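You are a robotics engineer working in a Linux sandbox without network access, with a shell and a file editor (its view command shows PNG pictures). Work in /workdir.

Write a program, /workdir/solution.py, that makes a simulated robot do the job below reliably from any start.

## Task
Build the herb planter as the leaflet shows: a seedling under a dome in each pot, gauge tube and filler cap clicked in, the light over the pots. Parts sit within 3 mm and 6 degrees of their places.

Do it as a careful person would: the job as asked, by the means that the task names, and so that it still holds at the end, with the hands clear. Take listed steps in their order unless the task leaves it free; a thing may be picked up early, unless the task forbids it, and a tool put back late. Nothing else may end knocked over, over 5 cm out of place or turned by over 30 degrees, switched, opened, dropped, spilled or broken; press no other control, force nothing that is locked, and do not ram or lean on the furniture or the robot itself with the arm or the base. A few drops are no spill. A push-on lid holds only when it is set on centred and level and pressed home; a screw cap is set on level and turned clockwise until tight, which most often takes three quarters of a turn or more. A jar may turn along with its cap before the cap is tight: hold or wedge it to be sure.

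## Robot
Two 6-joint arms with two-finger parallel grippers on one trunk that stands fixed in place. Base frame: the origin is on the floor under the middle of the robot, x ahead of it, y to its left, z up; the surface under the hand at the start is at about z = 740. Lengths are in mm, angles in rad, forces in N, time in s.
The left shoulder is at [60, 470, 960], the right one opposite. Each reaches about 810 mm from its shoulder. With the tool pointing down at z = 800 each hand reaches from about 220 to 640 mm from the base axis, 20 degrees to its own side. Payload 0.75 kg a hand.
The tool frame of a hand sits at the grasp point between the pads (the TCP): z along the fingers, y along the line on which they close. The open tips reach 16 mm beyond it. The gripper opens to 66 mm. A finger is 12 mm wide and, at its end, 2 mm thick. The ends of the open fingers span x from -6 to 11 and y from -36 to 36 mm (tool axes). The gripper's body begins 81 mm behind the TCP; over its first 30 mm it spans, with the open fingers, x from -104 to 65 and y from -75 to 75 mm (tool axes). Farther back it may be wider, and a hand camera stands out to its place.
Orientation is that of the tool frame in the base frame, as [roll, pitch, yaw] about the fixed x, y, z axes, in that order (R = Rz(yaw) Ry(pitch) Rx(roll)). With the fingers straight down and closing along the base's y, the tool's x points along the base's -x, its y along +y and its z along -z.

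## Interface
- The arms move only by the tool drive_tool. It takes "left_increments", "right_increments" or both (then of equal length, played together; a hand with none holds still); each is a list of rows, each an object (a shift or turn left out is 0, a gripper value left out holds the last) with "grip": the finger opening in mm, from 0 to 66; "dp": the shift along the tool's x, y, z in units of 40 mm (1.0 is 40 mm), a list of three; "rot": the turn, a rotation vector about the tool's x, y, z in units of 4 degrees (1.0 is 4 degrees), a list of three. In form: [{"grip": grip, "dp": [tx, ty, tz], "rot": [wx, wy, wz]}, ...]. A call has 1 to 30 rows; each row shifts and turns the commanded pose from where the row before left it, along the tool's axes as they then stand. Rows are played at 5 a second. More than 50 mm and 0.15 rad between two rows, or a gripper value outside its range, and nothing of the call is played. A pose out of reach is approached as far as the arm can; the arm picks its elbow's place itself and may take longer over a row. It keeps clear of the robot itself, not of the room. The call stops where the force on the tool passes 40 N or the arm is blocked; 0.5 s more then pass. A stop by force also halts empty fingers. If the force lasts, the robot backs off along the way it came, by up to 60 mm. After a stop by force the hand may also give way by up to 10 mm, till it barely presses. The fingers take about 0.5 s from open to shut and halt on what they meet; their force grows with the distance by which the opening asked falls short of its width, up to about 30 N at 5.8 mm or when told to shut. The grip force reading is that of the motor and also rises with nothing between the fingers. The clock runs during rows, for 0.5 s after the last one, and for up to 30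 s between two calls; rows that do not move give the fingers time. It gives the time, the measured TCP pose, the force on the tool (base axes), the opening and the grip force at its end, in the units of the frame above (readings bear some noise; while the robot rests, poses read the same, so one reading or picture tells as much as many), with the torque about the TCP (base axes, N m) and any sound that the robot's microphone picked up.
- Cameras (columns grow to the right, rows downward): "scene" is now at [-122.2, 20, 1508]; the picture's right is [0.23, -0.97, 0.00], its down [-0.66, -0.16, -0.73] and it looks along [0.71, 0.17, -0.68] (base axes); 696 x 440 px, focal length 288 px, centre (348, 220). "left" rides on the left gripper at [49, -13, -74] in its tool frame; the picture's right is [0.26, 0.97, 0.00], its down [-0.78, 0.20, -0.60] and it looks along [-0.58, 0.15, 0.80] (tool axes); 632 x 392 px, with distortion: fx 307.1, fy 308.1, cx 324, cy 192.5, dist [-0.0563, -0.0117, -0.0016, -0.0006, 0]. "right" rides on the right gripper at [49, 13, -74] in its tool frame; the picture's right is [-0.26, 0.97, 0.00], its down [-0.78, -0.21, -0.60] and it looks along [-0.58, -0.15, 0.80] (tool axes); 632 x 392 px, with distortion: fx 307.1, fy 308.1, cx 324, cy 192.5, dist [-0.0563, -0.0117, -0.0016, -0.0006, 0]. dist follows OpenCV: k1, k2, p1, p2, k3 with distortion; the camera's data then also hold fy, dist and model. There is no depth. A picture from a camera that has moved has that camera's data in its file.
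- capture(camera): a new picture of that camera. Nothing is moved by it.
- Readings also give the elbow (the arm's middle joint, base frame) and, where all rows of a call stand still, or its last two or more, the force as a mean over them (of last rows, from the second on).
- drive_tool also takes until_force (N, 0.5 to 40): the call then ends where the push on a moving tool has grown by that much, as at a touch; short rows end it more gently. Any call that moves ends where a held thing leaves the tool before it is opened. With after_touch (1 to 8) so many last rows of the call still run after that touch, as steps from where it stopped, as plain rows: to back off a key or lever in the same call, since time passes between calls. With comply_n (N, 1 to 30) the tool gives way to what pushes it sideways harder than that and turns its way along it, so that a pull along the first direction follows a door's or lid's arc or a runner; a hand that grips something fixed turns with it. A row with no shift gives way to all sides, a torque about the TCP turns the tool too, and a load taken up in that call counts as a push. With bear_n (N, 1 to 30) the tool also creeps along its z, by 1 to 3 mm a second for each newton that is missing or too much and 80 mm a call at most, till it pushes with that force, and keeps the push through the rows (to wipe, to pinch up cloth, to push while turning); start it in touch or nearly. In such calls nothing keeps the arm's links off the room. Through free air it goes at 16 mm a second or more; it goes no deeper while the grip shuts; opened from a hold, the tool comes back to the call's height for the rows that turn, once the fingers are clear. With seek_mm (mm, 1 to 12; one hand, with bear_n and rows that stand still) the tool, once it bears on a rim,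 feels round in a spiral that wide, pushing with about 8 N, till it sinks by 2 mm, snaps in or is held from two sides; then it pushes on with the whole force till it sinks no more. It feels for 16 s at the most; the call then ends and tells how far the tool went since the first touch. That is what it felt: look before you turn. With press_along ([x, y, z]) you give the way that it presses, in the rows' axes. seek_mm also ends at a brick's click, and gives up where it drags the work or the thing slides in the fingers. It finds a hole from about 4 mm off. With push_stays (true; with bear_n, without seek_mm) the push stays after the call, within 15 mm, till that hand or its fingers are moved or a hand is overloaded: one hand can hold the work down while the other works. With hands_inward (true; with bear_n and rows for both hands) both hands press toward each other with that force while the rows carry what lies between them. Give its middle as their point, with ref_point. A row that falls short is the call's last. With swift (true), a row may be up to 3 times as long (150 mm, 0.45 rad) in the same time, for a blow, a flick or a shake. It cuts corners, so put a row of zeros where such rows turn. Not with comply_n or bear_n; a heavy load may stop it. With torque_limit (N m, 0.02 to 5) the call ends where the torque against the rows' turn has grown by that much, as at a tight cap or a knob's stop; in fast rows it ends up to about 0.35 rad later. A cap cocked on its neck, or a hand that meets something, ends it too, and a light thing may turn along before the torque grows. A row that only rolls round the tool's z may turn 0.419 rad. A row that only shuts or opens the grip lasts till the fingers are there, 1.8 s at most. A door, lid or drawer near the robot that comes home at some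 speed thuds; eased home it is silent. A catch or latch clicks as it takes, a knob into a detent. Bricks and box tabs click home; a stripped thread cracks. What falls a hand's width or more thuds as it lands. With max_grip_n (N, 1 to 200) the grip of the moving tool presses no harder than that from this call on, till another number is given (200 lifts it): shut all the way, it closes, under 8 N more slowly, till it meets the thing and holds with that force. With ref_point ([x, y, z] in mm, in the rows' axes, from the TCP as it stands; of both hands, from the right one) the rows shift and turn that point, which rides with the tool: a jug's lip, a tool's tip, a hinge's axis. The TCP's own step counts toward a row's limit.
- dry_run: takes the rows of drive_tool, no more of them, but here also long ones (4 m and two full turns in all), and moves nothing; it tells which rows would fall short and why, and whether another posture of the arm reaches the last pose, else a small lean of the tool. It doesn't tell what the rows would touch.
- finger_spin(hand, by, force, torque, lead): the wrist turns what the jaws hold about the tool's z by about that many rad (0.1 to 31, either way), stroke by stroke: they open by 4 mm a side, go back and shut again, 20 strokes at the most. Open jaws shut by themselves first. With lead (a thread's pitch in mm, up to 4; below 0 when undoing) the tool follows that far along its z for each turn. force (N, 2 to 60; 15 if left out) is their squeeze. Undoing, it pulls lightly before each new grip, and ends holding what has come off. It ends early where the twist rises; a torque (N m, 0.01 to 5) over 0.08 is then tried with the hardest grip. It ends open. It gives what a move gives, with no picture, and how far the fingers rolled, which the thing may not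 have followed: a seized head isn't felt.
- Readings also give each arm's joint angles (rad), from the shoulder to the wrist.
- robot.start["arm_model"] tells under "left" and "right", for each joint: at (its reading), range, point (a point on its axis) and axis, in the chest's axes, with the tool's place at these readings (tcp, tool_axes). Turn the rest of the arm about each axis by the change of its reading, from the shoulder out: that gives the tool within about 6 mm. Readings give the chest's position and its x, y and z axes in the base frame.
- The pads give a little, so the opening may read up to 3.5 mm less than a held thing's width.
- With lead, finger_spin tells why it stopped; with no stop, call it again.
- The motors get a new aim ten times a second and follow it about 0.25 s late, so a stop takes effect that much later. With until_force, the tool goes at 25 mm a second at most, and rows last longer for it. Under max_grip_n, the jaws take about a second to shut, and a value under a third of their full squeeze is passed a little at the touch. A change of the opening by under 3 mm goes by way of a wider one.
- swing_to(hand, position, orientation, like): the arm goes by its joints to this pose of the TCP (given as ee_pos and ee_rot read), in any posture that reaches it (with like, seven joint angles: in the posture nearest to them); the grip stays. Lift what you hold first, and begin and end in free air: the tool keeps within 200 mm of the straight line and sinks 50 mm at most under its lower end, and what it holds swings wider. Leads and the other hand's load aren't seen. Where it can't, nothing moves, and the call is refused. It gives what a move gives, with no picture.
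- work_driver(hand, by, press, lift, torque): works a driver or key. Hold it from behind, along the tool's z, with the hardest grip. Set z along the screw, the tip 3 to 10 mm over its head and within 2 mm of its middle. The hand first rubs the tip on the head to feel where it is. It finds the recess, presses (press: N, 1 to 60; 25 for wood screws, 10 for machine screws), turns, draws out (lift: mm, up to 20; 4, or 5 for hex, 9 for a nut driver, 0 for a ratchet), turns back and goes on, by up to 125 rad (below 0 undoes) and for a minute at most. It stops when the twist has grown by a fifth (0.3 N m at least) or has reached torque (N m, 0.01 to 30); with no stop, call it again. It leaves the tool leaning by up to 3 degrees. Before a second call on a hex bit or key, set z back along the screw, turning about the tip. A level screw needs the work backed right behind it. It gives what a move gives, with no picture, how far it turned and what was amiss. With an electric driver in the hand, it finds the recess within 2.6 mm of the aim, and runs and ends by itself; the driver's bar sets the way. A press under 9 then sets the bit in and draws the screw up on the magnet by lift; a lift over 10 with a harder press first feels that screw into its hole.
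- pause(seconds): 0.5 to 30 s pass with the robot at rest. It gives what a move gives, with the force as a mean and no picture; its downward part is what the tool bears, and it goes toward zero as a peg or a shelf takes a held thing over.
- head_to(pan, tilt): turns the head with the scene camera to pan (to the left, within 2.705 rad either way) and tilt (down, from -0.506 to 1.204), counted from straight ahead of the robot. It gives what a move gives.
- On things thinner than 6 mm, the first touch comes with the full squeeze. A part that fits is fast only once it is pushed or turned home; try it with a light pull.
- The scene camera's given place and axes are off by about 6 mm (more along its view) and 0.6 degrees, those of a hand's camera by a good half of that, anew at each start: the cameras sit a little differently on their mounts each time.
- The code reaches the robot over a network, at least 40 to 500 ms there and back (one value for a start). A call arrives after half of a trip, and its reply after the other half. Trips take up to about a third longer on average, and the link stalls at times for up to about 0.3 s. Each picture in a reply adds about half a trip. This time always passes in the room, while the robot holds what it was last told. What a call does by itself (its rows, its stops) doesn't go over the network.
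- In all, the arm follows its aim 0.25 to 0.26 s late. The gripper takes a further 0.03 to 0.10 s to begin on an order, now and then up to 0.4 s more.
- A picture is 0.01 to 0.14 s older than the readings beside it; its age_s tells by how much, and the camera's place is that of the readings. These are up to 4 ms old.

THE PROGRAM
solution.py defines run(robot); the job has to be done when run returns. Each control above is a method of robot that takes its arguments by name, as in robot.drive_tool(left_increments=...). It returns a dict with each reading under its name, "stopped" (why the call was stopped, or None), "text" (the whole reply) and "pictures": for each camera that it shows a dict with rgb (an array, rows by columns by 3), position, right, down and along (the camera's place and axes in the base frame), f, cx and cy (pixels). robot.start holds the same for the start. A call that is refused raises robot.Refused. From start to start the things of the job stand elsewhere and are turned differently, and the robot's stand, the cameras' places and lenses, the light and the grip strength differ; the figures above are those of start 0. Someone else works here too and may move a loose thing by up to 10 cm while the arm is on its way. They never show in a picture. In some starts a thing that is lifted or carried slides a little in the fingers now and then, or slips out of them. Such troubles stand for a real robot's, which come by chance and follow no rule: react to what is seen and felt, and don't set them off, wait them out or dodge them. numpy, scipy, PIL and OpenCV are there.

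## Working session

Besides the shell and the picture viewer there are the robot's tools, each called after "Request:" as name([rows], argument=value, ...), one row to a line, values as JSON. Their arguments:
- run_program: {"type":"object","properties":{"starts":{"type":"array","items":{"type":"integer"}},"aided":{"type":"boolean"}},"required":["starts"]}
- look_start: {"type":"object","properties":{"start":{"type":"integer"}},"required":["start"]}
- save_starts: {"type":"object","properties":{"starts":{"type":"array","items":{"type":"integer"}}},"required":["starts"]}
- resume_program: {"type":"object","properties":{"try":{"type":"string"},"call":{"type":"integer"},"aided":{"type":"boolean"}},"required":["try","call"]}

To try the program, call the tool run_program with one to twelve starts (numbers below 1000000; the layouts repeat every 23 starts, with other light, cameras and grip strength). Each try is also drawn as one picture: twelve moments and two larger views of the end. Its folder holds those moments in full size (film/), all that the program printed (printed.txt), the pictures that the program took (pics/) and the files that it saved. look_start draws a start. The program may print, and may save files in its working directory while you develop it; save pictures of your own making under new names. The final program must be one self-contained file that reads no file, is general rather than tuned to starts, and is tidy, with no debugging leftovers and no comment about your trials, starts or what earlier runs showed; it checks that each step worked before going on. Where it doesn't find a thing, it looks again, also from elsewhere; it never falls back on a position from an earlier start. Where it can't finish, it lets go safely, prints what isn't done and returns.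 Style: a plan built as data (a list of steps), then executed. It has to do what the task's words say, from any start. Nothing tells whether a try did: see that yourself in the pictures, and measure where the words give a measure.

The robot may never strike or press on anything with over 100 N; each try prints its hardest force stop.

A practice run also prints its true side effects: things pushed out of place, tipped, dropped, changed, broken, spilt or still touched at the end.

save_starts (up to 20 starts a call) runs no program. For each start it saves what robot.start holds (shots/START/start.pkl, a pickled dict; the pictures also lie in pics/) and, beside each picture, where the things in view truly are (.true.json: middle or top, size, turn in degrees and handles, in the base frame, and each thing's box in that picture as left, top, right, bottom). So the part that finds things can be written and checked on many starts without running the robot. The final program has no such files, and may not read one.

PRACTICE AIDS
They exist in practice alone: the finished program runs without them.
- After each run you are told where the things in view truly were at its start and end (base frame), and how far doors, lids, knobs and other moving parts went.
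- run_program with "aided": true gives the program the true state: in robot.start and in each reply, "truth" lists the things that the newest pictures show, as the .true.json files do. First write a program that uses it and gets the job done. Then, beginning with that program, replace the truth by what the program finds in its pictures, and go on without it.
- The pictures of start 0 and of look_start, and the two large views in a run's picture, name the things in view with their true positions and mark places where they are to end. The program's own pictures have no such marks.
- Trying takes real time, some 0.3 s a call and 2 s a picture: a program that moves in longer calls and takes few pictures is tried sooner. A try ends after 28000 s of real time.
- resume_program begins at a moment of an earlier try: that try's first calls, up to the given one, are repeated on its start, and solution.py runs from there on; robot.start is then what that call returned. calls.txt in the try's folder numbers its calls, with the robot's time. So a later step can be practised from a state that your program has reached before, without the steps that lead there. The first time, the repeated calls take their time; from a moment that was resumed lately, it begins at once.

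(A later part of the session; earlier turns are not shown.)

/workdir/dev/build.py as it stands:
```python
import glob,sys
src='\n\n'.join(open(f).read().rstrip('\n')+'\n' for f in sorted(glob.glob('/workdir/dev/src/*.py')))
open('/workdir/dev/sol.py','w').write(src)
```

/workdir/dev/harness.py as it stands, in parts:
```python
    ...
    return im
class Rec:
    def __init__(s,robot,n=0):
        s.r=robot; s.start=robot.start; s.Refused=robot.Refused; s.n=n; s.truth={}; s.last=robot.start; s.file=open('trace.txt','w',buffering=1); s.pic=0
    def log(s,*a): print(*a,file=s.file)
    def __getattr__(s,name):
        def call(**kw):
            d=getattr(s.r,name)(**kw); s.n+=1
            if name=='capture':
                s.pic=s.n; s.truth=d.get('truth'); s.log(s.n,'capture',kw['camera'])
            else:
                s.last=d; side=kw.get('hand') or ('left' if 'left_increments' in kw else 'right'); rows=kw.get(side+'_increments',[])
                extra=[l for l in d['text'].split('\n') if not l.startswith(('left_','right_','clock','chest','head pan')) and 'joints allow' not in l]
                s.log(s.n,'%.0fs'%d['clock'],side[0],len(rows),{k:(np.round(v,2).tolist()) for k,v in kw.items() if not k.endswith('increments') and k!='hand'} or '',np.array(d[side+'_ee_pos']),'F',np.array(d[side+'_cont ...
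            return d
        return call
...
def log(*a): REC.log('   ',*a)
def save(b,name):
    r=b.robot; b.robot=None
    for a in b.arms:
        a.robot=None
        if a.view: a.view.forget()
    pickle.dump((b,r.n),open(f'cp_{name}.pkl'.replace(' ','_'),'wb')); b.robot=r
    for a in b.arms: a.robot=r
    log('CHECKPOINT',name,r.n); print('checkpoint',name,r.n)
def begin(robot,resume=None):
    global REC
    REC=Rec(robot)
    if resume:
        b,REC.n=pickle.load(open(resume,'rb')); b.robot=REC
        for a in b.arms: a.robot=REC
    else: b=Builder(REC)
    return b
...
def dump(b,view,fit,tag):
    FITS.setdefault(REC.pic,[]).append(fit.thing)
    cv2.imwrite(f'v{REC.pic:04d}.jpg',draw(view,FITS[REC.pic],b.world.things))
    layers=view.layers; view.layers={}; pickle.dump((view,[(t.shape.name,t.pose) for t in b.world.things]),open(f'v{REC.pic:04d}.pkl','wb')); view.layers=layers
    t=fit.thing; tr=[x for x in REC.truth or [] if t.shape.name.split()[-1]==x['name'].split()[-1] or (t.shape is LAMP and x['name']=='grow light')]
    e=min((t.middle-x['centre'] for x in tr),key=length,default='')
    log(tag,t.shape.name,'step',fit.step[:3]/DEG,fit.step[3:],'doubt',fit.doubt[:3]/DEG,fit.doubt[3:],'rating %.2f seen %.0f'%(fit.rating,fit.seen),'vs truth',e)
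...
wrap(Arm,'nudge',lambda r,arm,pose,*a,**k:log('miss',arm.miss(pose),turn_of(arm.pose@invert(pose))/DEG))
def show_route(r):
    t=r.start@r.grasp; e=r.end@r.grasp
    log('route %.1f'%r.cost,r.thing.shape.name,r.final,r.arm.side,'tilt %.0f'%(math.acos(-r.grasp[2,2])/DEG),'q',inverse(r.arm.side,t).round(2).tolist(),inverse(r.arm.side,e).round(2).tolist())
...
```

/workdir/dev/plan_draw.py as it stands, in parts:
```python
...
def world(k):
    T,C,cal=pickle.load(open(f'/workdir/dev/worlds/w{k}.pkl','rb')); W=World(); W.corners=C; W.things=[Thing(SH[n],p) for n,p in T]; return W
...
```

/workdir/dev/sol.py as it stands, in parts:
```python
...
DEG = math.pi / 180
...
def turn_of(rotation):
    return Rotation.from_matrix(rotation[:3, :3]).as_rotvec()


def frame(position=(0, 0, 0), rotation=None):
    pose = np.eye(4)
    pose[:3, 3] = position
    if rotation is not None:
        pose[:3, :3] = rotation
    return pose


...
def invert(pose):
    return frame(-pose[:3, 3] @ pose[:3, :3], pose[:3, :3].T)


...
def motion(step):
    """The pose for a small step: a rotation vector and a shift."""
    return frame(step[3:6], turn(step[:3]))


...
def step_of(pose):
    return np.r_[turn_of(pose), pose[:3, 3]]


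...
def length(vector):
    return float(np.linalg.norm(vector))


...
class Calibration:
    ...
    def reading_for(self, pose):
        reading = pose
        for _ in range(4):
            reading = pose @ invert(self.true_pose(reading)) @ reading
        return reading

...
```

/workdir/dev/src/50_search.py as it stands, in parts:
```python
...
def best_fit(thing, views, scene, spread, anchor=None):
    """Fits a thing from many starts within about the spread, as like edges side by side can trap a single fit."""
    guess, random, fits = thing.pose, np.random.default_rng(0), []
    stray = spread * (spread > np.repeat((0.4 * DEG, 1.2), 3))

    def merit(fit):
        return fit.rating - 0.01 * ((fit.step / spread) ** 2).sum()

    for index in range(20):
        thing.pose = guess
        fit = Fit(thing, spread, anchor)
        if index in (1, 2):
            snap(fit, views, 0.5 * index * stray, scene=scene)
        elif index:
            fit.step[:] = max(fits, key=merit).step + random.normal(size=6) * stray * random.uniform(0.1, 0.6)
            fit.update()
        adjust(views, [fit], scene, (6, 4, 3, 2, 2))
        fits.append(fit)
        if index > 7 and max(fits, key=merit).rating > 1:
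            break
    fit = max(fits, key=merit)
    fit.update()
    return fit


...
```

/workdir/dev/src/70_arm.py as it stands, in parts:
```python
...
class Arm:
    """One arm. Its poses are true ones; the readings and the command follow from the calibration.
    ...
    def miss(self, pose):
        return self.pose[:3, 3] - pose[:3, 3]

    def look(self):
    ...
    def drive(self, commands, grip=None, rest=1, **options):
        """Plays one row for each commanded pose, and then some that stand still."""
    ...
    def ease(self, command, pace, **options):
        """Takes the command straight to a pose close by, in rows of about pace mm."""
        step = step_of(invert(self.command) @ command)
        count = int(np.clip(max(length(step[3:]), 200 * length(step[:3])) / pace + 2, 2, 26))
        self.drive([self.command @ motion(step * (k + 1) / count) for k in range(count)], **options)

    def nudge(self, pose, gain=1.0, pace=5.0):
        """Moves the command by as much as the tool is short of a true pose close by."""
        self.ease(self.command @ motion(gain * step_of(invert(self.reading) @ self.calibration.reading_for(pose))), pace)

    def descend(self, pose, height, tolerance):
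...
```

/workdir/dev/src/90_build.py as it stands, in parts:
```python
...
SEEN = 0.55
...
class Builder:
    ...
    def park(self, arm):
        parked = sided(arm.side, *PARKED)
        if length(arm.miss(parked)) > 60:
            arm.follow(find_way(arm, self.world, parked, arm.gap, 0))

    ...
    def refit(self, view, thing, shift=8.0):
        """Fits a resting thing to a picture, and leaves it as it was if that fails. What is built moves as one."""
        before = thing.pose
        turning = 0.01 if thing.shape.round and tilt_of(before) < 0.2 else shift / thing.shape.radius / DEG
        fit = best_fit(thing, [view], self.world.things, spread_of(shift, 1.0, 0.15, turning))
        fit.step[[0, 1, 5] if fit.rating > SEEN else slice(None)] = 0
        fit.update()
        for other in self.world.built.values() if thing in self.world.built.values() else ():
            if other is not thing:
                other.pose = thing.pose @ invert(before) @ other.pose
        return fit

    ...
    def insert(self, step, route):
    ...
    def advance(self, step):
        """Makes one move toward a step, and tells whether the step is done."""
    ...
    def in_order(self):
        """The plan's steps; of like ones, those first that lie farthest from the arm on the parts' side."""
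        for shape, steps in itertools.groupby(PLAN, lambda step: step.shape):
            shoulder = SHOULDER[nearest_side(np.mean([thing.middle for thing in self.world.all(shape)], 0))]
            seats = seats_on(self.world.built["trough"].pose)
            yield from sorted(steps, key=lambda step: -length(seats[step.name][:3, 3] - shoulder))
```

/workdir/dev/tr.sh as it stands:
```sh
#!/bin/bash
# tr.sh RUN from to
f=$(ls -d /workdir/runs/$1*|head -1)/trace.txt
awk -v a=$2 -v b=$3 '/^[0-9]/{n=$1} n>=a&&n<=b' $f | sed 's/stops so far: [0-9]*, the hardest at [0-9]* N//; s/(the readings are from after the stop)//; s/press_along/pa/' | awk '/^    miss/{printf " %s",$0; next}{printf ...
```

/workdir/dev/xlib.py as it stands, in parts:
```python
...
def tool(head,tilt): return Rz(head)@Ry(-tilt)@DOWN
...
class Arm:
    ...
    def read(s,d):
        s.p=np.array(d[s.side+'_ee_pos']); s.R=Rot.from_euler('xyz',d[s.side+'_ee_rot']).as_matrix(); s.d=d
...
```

```bash
cd /workdir/dev; ./tr.sh 022 43 300 300 | cut -c1-260; cat /tmp/mock.txt
```

```text
43 115s r 19 [ 366.1 -129.8 872.4] F [-1.8 -1.9 1.5] gap 66.1 0.1 
44 capture right
 refit pot step [ 0. 0. -0.] [-0.8 -0.7 0. ] doubt [0.1 0.1 0. ] [0.2 0.2 0.5] rating 1.05 seen 229 vs truth [-0.3 -1.6 0.5]
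45 117s r 6 [ 379.6 -126.4 832. ] F [-0.2 -0.6 2.3] gap 66.1 0.0 
46 119s r 5 [ 379.1 -127.2 822.1] F [0.1 0.8 2.2] gap 66.1 0.2 miss [0.4 1. 0.2] [ 0.1 -0.1 -0.1]
47 capture right
 refit pot step [ 0. 0. -0.] [0.1 0.5 0. ] doubt [0.1 0.1 0. ] [0.2 0.2 0.3] rating 0.66 seen 247 vs truth [-0.2 -1.1 0.5]
48 121s r 3 [ 379.2 -127.1 817.3] F [0.9 0.8 2.3] gap 66.1 0.0 miss [ 0.4 0.6 -0.5] [ 0.1 -0.1 -0.1]
49 122s r 3 [ 378. -128.8 815.3] F [-1.8 -1.3 1.9] gap 66.1 0.0 miss [-0.8 -1.1 -0.7] [-0.3 0.3 -0.1]
50 123s r 4 [ 379.6 -127.1 806.4] F [-0.2 0.3 2. ] gap 66.1 0.1 miss [0.7 0.7 0.9] [-0. -0.1 -0.1]
51 125s r 4 [ 379. -126.6 801. ] F [0.8 0.2 3.6] gap 66.1 0.1 miss [0.1 1.1 0.1] [0.1 0.2 0.5]
52 126s r 3 [ 377.5 -129.4 797.1] F [1.4 2.7 1.9] gap 66.1 0.0 miss [-1.4 -1.6 -2.9] [0. 0.3 0.1]
53 127s r 3 [ 378.3 -130. 797.1] F [-1.4 -0.3 0.8] gap 66.1 0.0 miss [-0.6 -2.2 -0.6] [-0.1 0. -0.4]
54 129s r 3 [ 379.1 -128.9 798.3] F [-4. -6.1 1. ] gap 66.1 0.1 miss [ 0.2 -1.1 0.7] [-0. -0.1 -0.5]
55 130s r 3 [ 379.8 -128.4 797.7] F [-4.8 -5.3 0.8] gap 66.1 0.1 miss [ 0.9 -0.6 -0.7] [-0.2 0.1 -0.3]
56 131s r 3 [ 378.8 -126.4 797.6] F [-0.1 -1.1 1.4] gap 66.1 0.2 miss [-0.1 1.4 -0.4] [ 0.1 -0. 0.4]
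57 132s r 3 [ 378.3 -126.9 797.1] F [-1.3 -2.4 0.5] gap 66.1 0.0 miss [-0.6 0.9 -0.9] [-0.1 0. 0.4]
58 134s r 3 [ 378.3 -126.8 797.2] F [-3. -3.1 0.5] gap 49.0 30.2 
59 136s r 9 [ 377.7 -126.9 821.8] F [ 1.6 1. -4.6] gap 49.0 30.3 
60 141s r 19 [ 521.9 -370.8 825.3] F [-0.1 0.4 1.2] gap 49.0 29.7 
61 capture right
 load pot step [ 0.3 0.2 -0. ] [-0.2 -0.1 -0.6] doubt [0.5 0.3 1. ] [0.1 0.1 0.3] rating 0.94 seen 226 vs truth [-0.1 -2. 0.8]
62 143s r 5 [ 521.4 -370.8 812.8] F [1. 0.5 2.8] gap 49.0 30.3 miss [0.7 1.7 0.7] [0.5 0.1 0.1]
63 144s r 3 [ 520.1 -373.8 807.4] F [-0.4 -0.3 2.2] gap 49.0 30.3 miss [-0.6 -1.3 -0.9] [-0.2 -0.3 -0.4]
64 145s r 3 [ 519. -373.8 804.6] F [-4.7 -0.7 1.9] gap 49.0 29.6 miss [-1.7 -1.3 -1.8] [-0.3 0.1 -0.3]
65 148s r 10 {'bear_n': 2.0, 'pa': [-0.02, -0.01, 1.0]} [ 519.7 -373.6 801.3] F [-3.8 -2.3 4. ] gap 49.0 30.3 
66 150s r 5 [ 517.7 -373.3 802. ] F [-5.4 -1.2 -0.6] gap 49.0 30.2 
67 152s r 3 [ 517.3 -372.9 802.2] F [-1.7 0.1 -0.8] gap 57.0 0.0 
68 154s r 8 [ 518.3 -372.9 825.1] F [ 2.1 0. -5.1] gap 57.0 0.0 
69 155s r 0 {'position': [518.3, -372.9, 840.1], 'orientation': [3.14, -0.04, -3.13]} [ 511.8 -374.4 825.9] F [-0.2 0. -2. ] gap 57.0 0.1 
 route 0.0 pot False left tilt 0 q [0.83, 0.66, 1.48, -0.0, 1.0, -0.35] [-0.16, 0.15, 2.41, -0.0, 0.58, 0.1]
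70 165s r 16 [ 172.4 -555.2 1017.5] F [ 2.7 -2.5 1.3] gap 57.0 0.0 
71 170s l 20 [383. 124.9 862.3] F [-2. 1.4 2.8] gap 66.1 0.1 
72 capture left
 refit pot step [0. 0. 0.] [-0.6 0.5 0. ] doubt [0.1 0.1 0. ] [0.2 0.2 0.6] rating 0.80 seen 233 vs truth [ 0.2 -0.8 0.7]
73 172s l 6 [386.4 112.6 825.8] F [-4.2 4.1 1.8] gap 66.1 0.2 
74 173s l 3 [388.1 109.7 824. ] F [ 1.1 -2.1 2.5] gap 66.1 0.0 miss [ 1.8 -2.9 2.4] [-0.5 -0.4 -0.1]
75 capture left
 refit pot step [0. 0. 0.] [ 0.3 -0.2 0. ] doubt [0.1 0.1 0. ] [0.2 0.2 0.3] rating 0.90 seen 244 vs truth [ 0.5 -1. 0.7]
76 175s l 4 [386.8 111.3 819.8] F [ 0.1 -0.1 1.8] gap 66.1 0.0 miss [ 0.2 -1. 1.7] [-0.3 -0.3 -0.1]
77 176s l 3 [385.8 112.2 815.5] F [0.2 0.8 1.9] gap 66.1 0.1 miss [-0.8 -0.1 -0.1] [ 0.1 0.1 -0.1]
78 178s l 5 [385.8 113. 804.8] F [-1.5 0.4 2.4] gap 66.1 0.0 miss [-0.8 0.8 -0.3] [ 0.3 0.2 -0. ]
79 179s l 3 [387. 111.9 798.6] F [ 1. -1.4 0.8] gap 66.1 0.1 miss [ 0.5 -0.2 -1.5] [-0.2 -0.2 0.4]
80 181s l 3 [386.9 112. 798.5] F [-0.3 0.3 3.7] gap 48.6 30.0 
81 183s l 9 [385.9 114. 820.9] F [-0.5 0.8 -3.5] gap 48.6 30.1 
82 188s l 23 [328.1 510.3 818.9] F [1.5 0.3 3.1] gap 48.6 30.5 
83 capture left
 load pot step [-0.3 0.1 -0. ] [-0.5 -0. -0.5] doubt [0.5 0.3 1. ] [0.1 0.2 0.3] rating 0.84 seen 222 vs truth [-0.1 -1.3 1.7]
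84 191s l 5 [325.3 512.9 807.3] F [ 2. -0.4 2.8] gap 48.6 30.1 miss [-0.2 -1. -0.3] [-0.1 0.1 0.1]
85 192s l 3 [326. 514. 802.6] F [1.4 0.1 3.1] gap 48.6 30.1 miss [ 0.5 0.2 -0.1] [-0.1 0.1 0.2]
86 194s l 10 {'bear_n': 2.0, 'pa': [0.0, -0.02, 1.0]} [325.1 514.3 799. ] F [0.5 0.1 5.7] gap 48.6 30.0 
87 196s l 4 [324. 514.7 799.4] F [ 3.5 0.9 -2.1] gap 48.6 30.2 
88 197s l 3 [323.4 514.7 799.4] F [ 1.2 0. -1.5] gap 57.8 0.1 
89 200s l 8 [320.3 514.8 824.2] F [ 0.4 -0.9 -4.8] gap 57.8 0.0 
90 200s l 0 {'position': [320.3, 514.8, 839.2], 'orientation': [3.11, -0.01, -2.96]} [313.7 514.1 831.3] F [ 0.1 -0.4 -4.8] gap 57.8 0.1 
 route 0.7 trough False right tilt 16 q [0.77, 0.92, 1.03, 0.23, 1.0, -0.89] [1.06, 0.64, 1.58, 0.21, 0.69, -0.66]
91 205s l 11 [ 163.1 564.1 1015.1] F [ 0.2 0.1 -3.4] gap 57.8 0.1 
92 210s r 23 [452.9 -66.2 850.6] F [-2.2 -2. 2. ] gap 57.0 0.0 
93 capture right
 refit trough step [ 0. 0. -0.2] [3.1 4.8 0. ] doubt [0.1 0.1 0.1] [0.2 1.3 0.3] rating 1.00 seen 189 vs truth [ 3.9 3.2 -0.3]
94 212s r 6 [462.6 -31.4 827.1] F [-3.2 -3.3 1.4] gap 17.9 0.1 
95 214s r 3 [465.6 -28.7 825.7] F [-0.2 -0.5 1.3] gap 17.9 0.1 miss [ 0.8 -0.2 -3.1] [-0. -0.2 0.1]
96 capture right
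 refit trough step [0. 0. 0.1] [-3.1 2.5 0. ] doubt [0.1 0.1 0.1] [0.2 1.2 0.2] rating 0.91 seen 144 vs truth [ 0.8 5.7 -0.3]
97 215s r 3 [462. -25.7 824.2] F [-1.9 -2.1 0. ] gap 17.9 0.0 miss [ 0.2 0.5 -0.3] [-0.1 -0.2 0. ]
98 217s r 3 [461.2 -25.7 823.1] F [2.9 2.4 1.6] gap 17.9 0.0 miss [-0.6 0.5 0.3] [-0. -0. 0.]
99 219s r 7 [462.3 -25.1 803.3] F [1.4 0.7 2.6] gap 17.9 0.1 miss [0.4 1.1 3.8] [ 0.2 -0.3 0.1]
100 220s r 4 [460.3 -26.4 794.2] F [-1.4 -1.4 2.3] gap 17.9 0.1 miss [-1.6 -0.2 -1.6] [-0. 0.2 0.1]
101 221s r 3 [460.3 -26.6 791.8] F [-8. -7.8 1.3] gap 17.9 0.1 miss [-1.6 -0.4 -1.8] [-0.3 0.5 -0.1]
102 222s r 3 [462.1 -26.2 791.7] F [-5.4 -3.9 2.3] gap 17.9 0.1 miss [ 0.2 0. -0.4] [-0.1 -0.1 -0. ]
103 224s r 3 [462. -26. 791.6] F [-3.8 -5.3 3.7] gap 2.7 29.8 
104 230s r 27 [314.1 -22.5 790.9] F [10.4 5.3 3.2] gap 2.7 29.9 
105 232s r 8 [282. -9.9 791. ] F [7. 3.9 1.6] gap 2.7 30.1 miss [-8.1 1.4 0. ] [-0.4 0.2 0.7]
106 235s r 9 [282.1 -9.7 791.1] F [-0.7 -1.2 7.7] gap 2.7 30.0 
107 237s r 3 [281.6 -10.1 791. ] F [-1.3 -3. 0.8] gap 17.9 0.1 
108 240s r 10 [279.4 -9.7 817.7] F [ 1.6 1.5 -5.3] gap 17.9 0.0 
109 240s r 0 {'position': [279.4, -9.7, 832.7], 'orientation': [3.11, 0.25, -1.56]} [276.6 -15.7 817.2] F [-0.8 -0.4 -2.5] gap 17.9 0.0 
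110 243s r 10 [ 330.1 -117.1 983.6] F [4. 5.9 1.5] gap 17.9 0.0 
111 capture right
 refit trough step [0. 0. 0.2] [-0.1 -7.1 0. ] doubt [0.1 0.1 0.2] [0.3 0.3 0.4] rating 0.90 seen 212 vs truth [ 0.8 -0.9 0. ]
 CHECKPOINT site 111
 route 1.4 deck True left tilt 8 q [0.28, 0.65, 1.58, 0.04, 1.05, -2.89] [0.96, 0.87, 0.97, 0.08, 1.19, -0.63]
112 250s r 21 [ 172.4 -553.8 1017.8] F [ 2.4 -1.7 1.9] gap 17.9 0.0 
113 254s l 18 [349.3 532.4 934.3] F [-4.5 0.6 0. ] gap 57.8 0.2 
114 258s l 18 [473.5 338.8 840.8] F [ 0.8 -0.6 2.4] gap 57.8 0.1 
115 capture left
 refit deck step [ 0. 0. -0.1] [-0. -0.6 0. ] doubt [0.1 0.1 0.1] [0.1 0.1 0.3] rating 1.03 seen 279 vs truth [ 1. -2.3 4. ]
116 261s l 9 [474.3 343.7 808.1] F [-7.8 0.7 2.3] gap 40.7 0.0 
117 262s l 4 [479.7 343.1 809.6] F [-3.4 1.9 1.1] gap 40.7 0.0 miss [-0.1 -0.4 -0.3] [ 0.1 0.3 -0.1]
118 capture left
 refit deck step [ 0. 0. -0.1] [0.1 0.2 0. ] doubt [0.1 0.1 0.1] [0.2 0.1 0.2] rating 0.95 seen 296 vs truth [ 1.2 -2.1 4. ]
119 264s l 3 [483.4 343. 808.6] F [ 0.3 -0.1 2.5] gap 40.7 0.0 miss [ 3.6 -0.6 3. ] [-0.3 -0.8 0. ]
120 266s l 3 [481.2 343.7 806.3] F [ 1.1 -0.6 0.9] gap 40.7 0.1 miss [ 1.4 0.1 -0.4] [-0.2 -0.5 0. ]
121 267s l 3 [479.1 345.8 802.6] F [-3.2 0.7 1. ] gap 40.7 0.1 miss [-0.8 2.2 -1.3] [0.4 0.2 0.1]
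122 269s l 6 [479.6 343.7 789.1] F [ 1.9 -0.8 2.3] gap 40.7 0.0 miss [-0.3 0.2 1.8] [0.1 0.2 0.3]
123 270s l 4 [478.8 343.3 781.9] F [ 0.7 -0.3 1.2] gap 40.7 0.1 miss [-1. -0.1 -1. ] [-0.1 0.3 0. ]
124 271s l 3 [479.8 343.5 781.2] F [-2.1 0.7 2.5] gap 40.7 0.1 miss [-0.1 0.1 -0.1] [ 0.1 0.1 -0.2]
125 273s l 3 [480.6 343.3 781.1] F [ 4.1 -0.4 5.8] gap 25.5 29.7 
126 275s l 9 [477. 344.1 801.7] F [ 0.6 0.1 -6.6] gap 25.5 30.0 
127 282s l 27 [281.5 -35.8 882.2] F [ 1.6 -1.8 1.4] gap 25.5 29.9 
128 capture left
 load deck step [-0.2 -0.1 0.1] [-0.3 0. 0.1] doubt [0.2 0.2 0.1] [0.1 0.1 0.3] rating 0.85 seen 245 vs truth [ 0.4 -1.2 4.2]
 refit trough step [0. 0. 0.2] [-0.4 1.8 0. ] doubt [0.1 0.1 0.2] [0.7 1.2 0.8] rating 1.00 seen 66 vs truth [0.4 0.9 0. ]
129 285s l 9 [380.3 -8.1 849.1] F [0.3 0.5 0.4] gap 25.5 30.1 
130 286s l 3 [380.1 -7.8 846.2] F [ 3. -6. -0.5] gap 25.5 29.7 miss [-0.7 1.8 -6.6] [0.6 0.4 0.2]
131 capture left
 load deck step [ 0.2 -0.1 -0. ] [-0.2 0.2 0.7] doubt [0.2 0.1 0.1] [0.1 0.1 0.3] rating 0.87 seen 245 vs truth [ 0.7 -1.7 3.2]
 refit trough step [ 0. 0. -0.1] [ 1.4 -0.5 0. ] doubt [0.1 0.1 0.5] [0.7 2.1 1. ] rating 0.87 seen 7 vs truth [1.7 0.4 0. ]
132 289s l 3 [382.3 -11.2 846.2] F [ 2. -3.8 1.4] gap 25.5 30.4 miss [ 0.4 -1. 3.7] [-0.4 -0. -0. ]
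133 290s l 3 [381.1 -9.6 840.1] F [ 3.8 -4.4 0.9] gap 25.5 30.1 miss [-0.8 0.6 -2.4] [-0.3 0.1 0. ]
134 291s l 3 [381.4 -8. 841.1] F [-6.6 11.1 -1.7] gap 25.5 30.0 miss [-0.6 2.2 0.6] [ 0.5 -0.2 -0.1]
135 292s l 3 [381.5 -10.7 841. ] F [-5.5 7.9 -1.1] gap 25.5 30.2 miss [-0.4 -0.5 0. ] [0.1 0.1 0. ]
136 294s l 3 [381.7 -11. 841. ] F [-2.8 3.6 -0.1] gap 25.5 30.1 miss [-0.2 -0.8 0. ] [ 0.1 0.1 -0. ]
137 295s l 3 [381.8 -11.1 840.9] F [-2.5 2.4 -0.2] gap 25.5 30.2 miss [-0.1 -0.9 -0.1] [ 0.1 0. -0. ]
138 296s l 3 [382.3 -12.1 840.8] F [ 2.4 -3.6 -0.1] gap 25.5 30.1 miss [ 0.4 -1.9 -0.1] [-0.3 -0.2 -0.2]
139 297s l 3 [381.1 -9.4 836.1] F [ 6.3 -8.3 -1.4] gap 25.5 29.8 miss [-0.8 0.8 -4.7] [-0. 0.2 -0.2]
140 300s l 12 {'bear_n': 2.0, 'pa': [0.1, -0.04, 0.99]} [380.9 -12.1 832.3] F [ 0.3 -1.2 2.5] gap 25.5 30.1 
 touched [-0.9 -1.8 2. ]
141 302s l 4 [380.6 -11.6 831.2] F [-3.4 2.1 -1.1] gap 25.5 30.0 
 rested [-1.2 -1.3 0.9]
142 303s l 3 [381.7 -10.1 831.1] F [-4.7 6. 0.6] gap 33.4 0.1 
143 306s l 9 [382.8 -11.9 855.7] F [ 0. -0.5 -4.7] gap 33.4 0.1 
144 306s l 0 {'position': [382.8, -11.9, 870.7], 'orientation': [3.1, 0.11, 1.52]} [380. -8.1 857. ] F [-4.7 6.1 -2.4] gap 33.4 0.1 
145 309s l 10 [ 351.9 72.6 1012.6] F [ 6.8 -8.3 3.1] gap 33.4 0.1 
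146 capture left
 refit deck step [ 0. 0. -0.1] [-1.1 -0.9 0. ] doubt [0.1 0.1 0.1] [0.2 0.3 0.5] rating 1.02 seen 276 vs truth [ 0.7 -1.5 4. ]
1 cpu 55 sim 968 calls 464 pics 99 21 
     0 seedling 4 little seen deck 13
2 cpu 79 sim 1012 calls 483 pics 102 22 
3 cpu 33 sim 870 calls 425 pics 93 19 
     -0.8 filler cap hand [624.0, -456.0, 766.0]
4 cpu 46 sim 927 calls 446 pics 96 20 
     0 deck little seen trough 8
```

```bash
cd /workdir/dev; python - <<'E'
p='/workdir/dev/src/70_arm.py'; s=open(p).read()
s=s.replace('''        return self.pose[:3, 3] - pose[:3, 3]
''','''        """How far the foot of the load, or else the TCP, is from where it would be at a true pose of the tool."""
        return ((self.pose - pose) @ (self.hold if self.load else np.eye(4)))[:3, 3]
''')
s=s.replace('''    def nudge(self, pose, gain=1.0, pace=5.0):
        """Moves the command by as much as the tool is short of a true pose close by."""
        self.ease(self.command @ motion(gain * step_of(invert(self.reading) @ self.calibration.reading_for(pose))), pace)
''','''    def nudge(self, pose):
        """Moves the command by as much as the tool is short of a true pose close by. A slight lean is left alone."""
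        if length(turn_of(invert(self.pose) @ pose)) < 0.8 * DEG:
            pose = frame(-self.miss(pose)) @ self.pose
        self.ease(self.command @ invert(self.reading) @ self.calibration.reading_for(pose), 5)
''')
open(p,'w').write(s)
p='/workdir/dev/src/50_search.py'; s=open(p).read()
s=s.replace("for index in range(20):\n        thing.pose = guess","for index in range(20 if stray.any() else 1):\n        thing.pose = guess")
open(p,'w').write(s)
p='/workdir/dev/src/90_build.py'; s=open(p).read()
s=s.replace("fit.step[[0, 1, 5] if fit.rating > SEEN else slice(None)] = 0","fit.step[[0, 1, 5] if fit.rating > SEEN and fit.seen > 15 else slice(None)] = 0")
open(p,'w').write(s)
p='/workdir/dev/harness.py'; s=open(p).read()
s=s.replace("                s.last=d; side=","                s.last=d; s.raw.append((s.n,name,kw,{k:v for k,v in d.items() if k not in ('pictures','truth')},CMD.get('c'))); side=")
s=s.replace("s.pic=0\n","s.pic=0; s.raw=[]\n",1)
s=s.replace("class Rec:","CMD={}\nclass Rec:")
s=s.replace("    log('CHECKPOINT'","    pickle.dump(r.raw,open('raw.pkl','wb')); log('CHECKPOINT'")
s=s.replace("def show_route(r):","_drive=Arm.drive\ndef drive(arm,*a,**k):\n    CMD['c']=arm.command; return _drive(arm,*a,**k)\nArm.drive=drive\ndef show_route(r):")
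s+='''
def rest_of(b):
    for step in list(b.in_order()):
        if step.name in b.world.built: continue
        for _ in range(4):
            if b.advance(step): break
        save(b,step.name)
    for a in b.arms: b.park(a)
'''
open(p,'w').write(s)
E
python build.py
cat > ../solution.py <<'E'
import sys; sys.path.insert(0,'/workdir/dev')
from harness import *
def run(robot):
    rest_of(begin(robot,'/workdir/runs/022_start0/cp_site.pkl'))
E
```

```text
(no output)
```

Request:
resume_program(try="022_start0", call=111, aided=true)

```text
start 0: the program crashed; ended at 544 s after 176 calls; force stops 0; side effects: planter float is still touched; picture: runs/023_start0/film.png
truly, at the start (base frame, mm): planter trough middle [522.0, -31.0, 770.0], turned -91.0 degrees; planter deck middle [480.0, 384.0, 763.0], turned 180.0 degrees; seedling pot middle [376.0, -125.0, 766.0], turned -120.0 degrees; basil seedling middle [608.0, -379.0, 780.0], turned -98.0 degrees; seedling dome middle [538.0, -281.0, 765.0], turned -110.0 degrees; seedling pot middle [752.0, -350.0, 766.0], turned -96.0 degrees; basil seedling middle [295.0, -207.0, 776.0], turned -163.0 degrees; seedling dome middle [522.0, -570.0, 761.0], turned 11.0 degrees; seedling pot middle [385.0, 115.0, 766.0], turned 65.0 degrees; basil seedling middle [407.0, -316.0, 780.0], turned 133.0 degrees; seedling dome middle [368.0, -250.0, 765.0], turned -9.0 degrees; seedling pot middle [618.0, -304.0, 770.0], turned 21.0 degrees; basil seedling middle [633.0, -111.0, 776.0], turned -130.0 degrees; seedling dome middle [426.0, -395.0, 765.0], turned -2.0 degrees; level float middle [568.0, -444.0, 788.0], turned -91.0 degrees; light post middle [604.0, 250.0, 809.0], turned -90.0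 degrees
truly, at the end (base frame, mm): planter trough middle [341.0, -12.0, 770.0], turned -89.0 degrees; planter deck middle [355.0, -20.0, 812.0], turned -87.0 degrees; seedling pot middle [516.0, -373.0, 770.0], turned -150.0 degrees; basil seedling middle [608.0, -379.0, 780.0], turned -98.0 degrees; seedling dome middle [538.0, -281.0, 765.0], turned -110.0 degrees; seedling pot middle [752.0, -350.0, 766.0], turned -96.0 degrees; basil seedling middle [295.0, -207.0, 776.0], turned -163.0 degrees; seedling dome middle [522.0, -570.0, 761.0], turned 11.0 degrees; seedling pot middle [322.0, 515.0, 766.0], turned 148.0 degrees; basil seedling middle [407.0, -316.0, 780.0], turned 133.0 degrees; seedling dome middle [368.0, -250.0, 765.0], turned -9.0 degrees; seedling pot middle [618.0, -304.0, 770.0], turned 21.0 degrees; basil seedling middle [633.0, -111.0, 776.0], turned -130.0 degrees; seedling dome middle [426.0, -395.0, 765.0], turned -2.0 degrees; level float middle [398.0, -130.0, 870.0], turned -76.0 degrees; light post middle [604.0, 250.0, 809.0], turned -90.0 degrees
checkpoint deck 175
Traceback (most recent call last):
  File "solution.py", line 4, in run
    rest_of(begin(robot,'/workdir/runs/022_start0/cp_site.pkl'))
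    ~~~~~~~^^^^^^^^^^^^^^^^^^^^^^^^^^^^^^^^^^^^^^^^^^^^^^^^^^^^^
  File "/workdir/dev/harness.py", line 82, in rest_of
    if b.advance(step): break
       ~~~~~~~~~^^^^^^
  File "/workdir/dev/sol.py", line 1770, in advance
    self.insert(step, route)
    ~~~~~~~~~~~^^^^^^^^^^^^^
  File "/workdir/dev/sol.py", line 1706, in insert
    self.seat(arm, step, seat, tool)
    ~~~~~~~~~^^^^^^^^^^^^^^^^^^^^^^^
  File "/workdir/dev/sol.py", line 1734, in seat
    raise Trouble(f"the {step.name} does not go into its seat")
sol.Trouble: the float does not go into its seat
```

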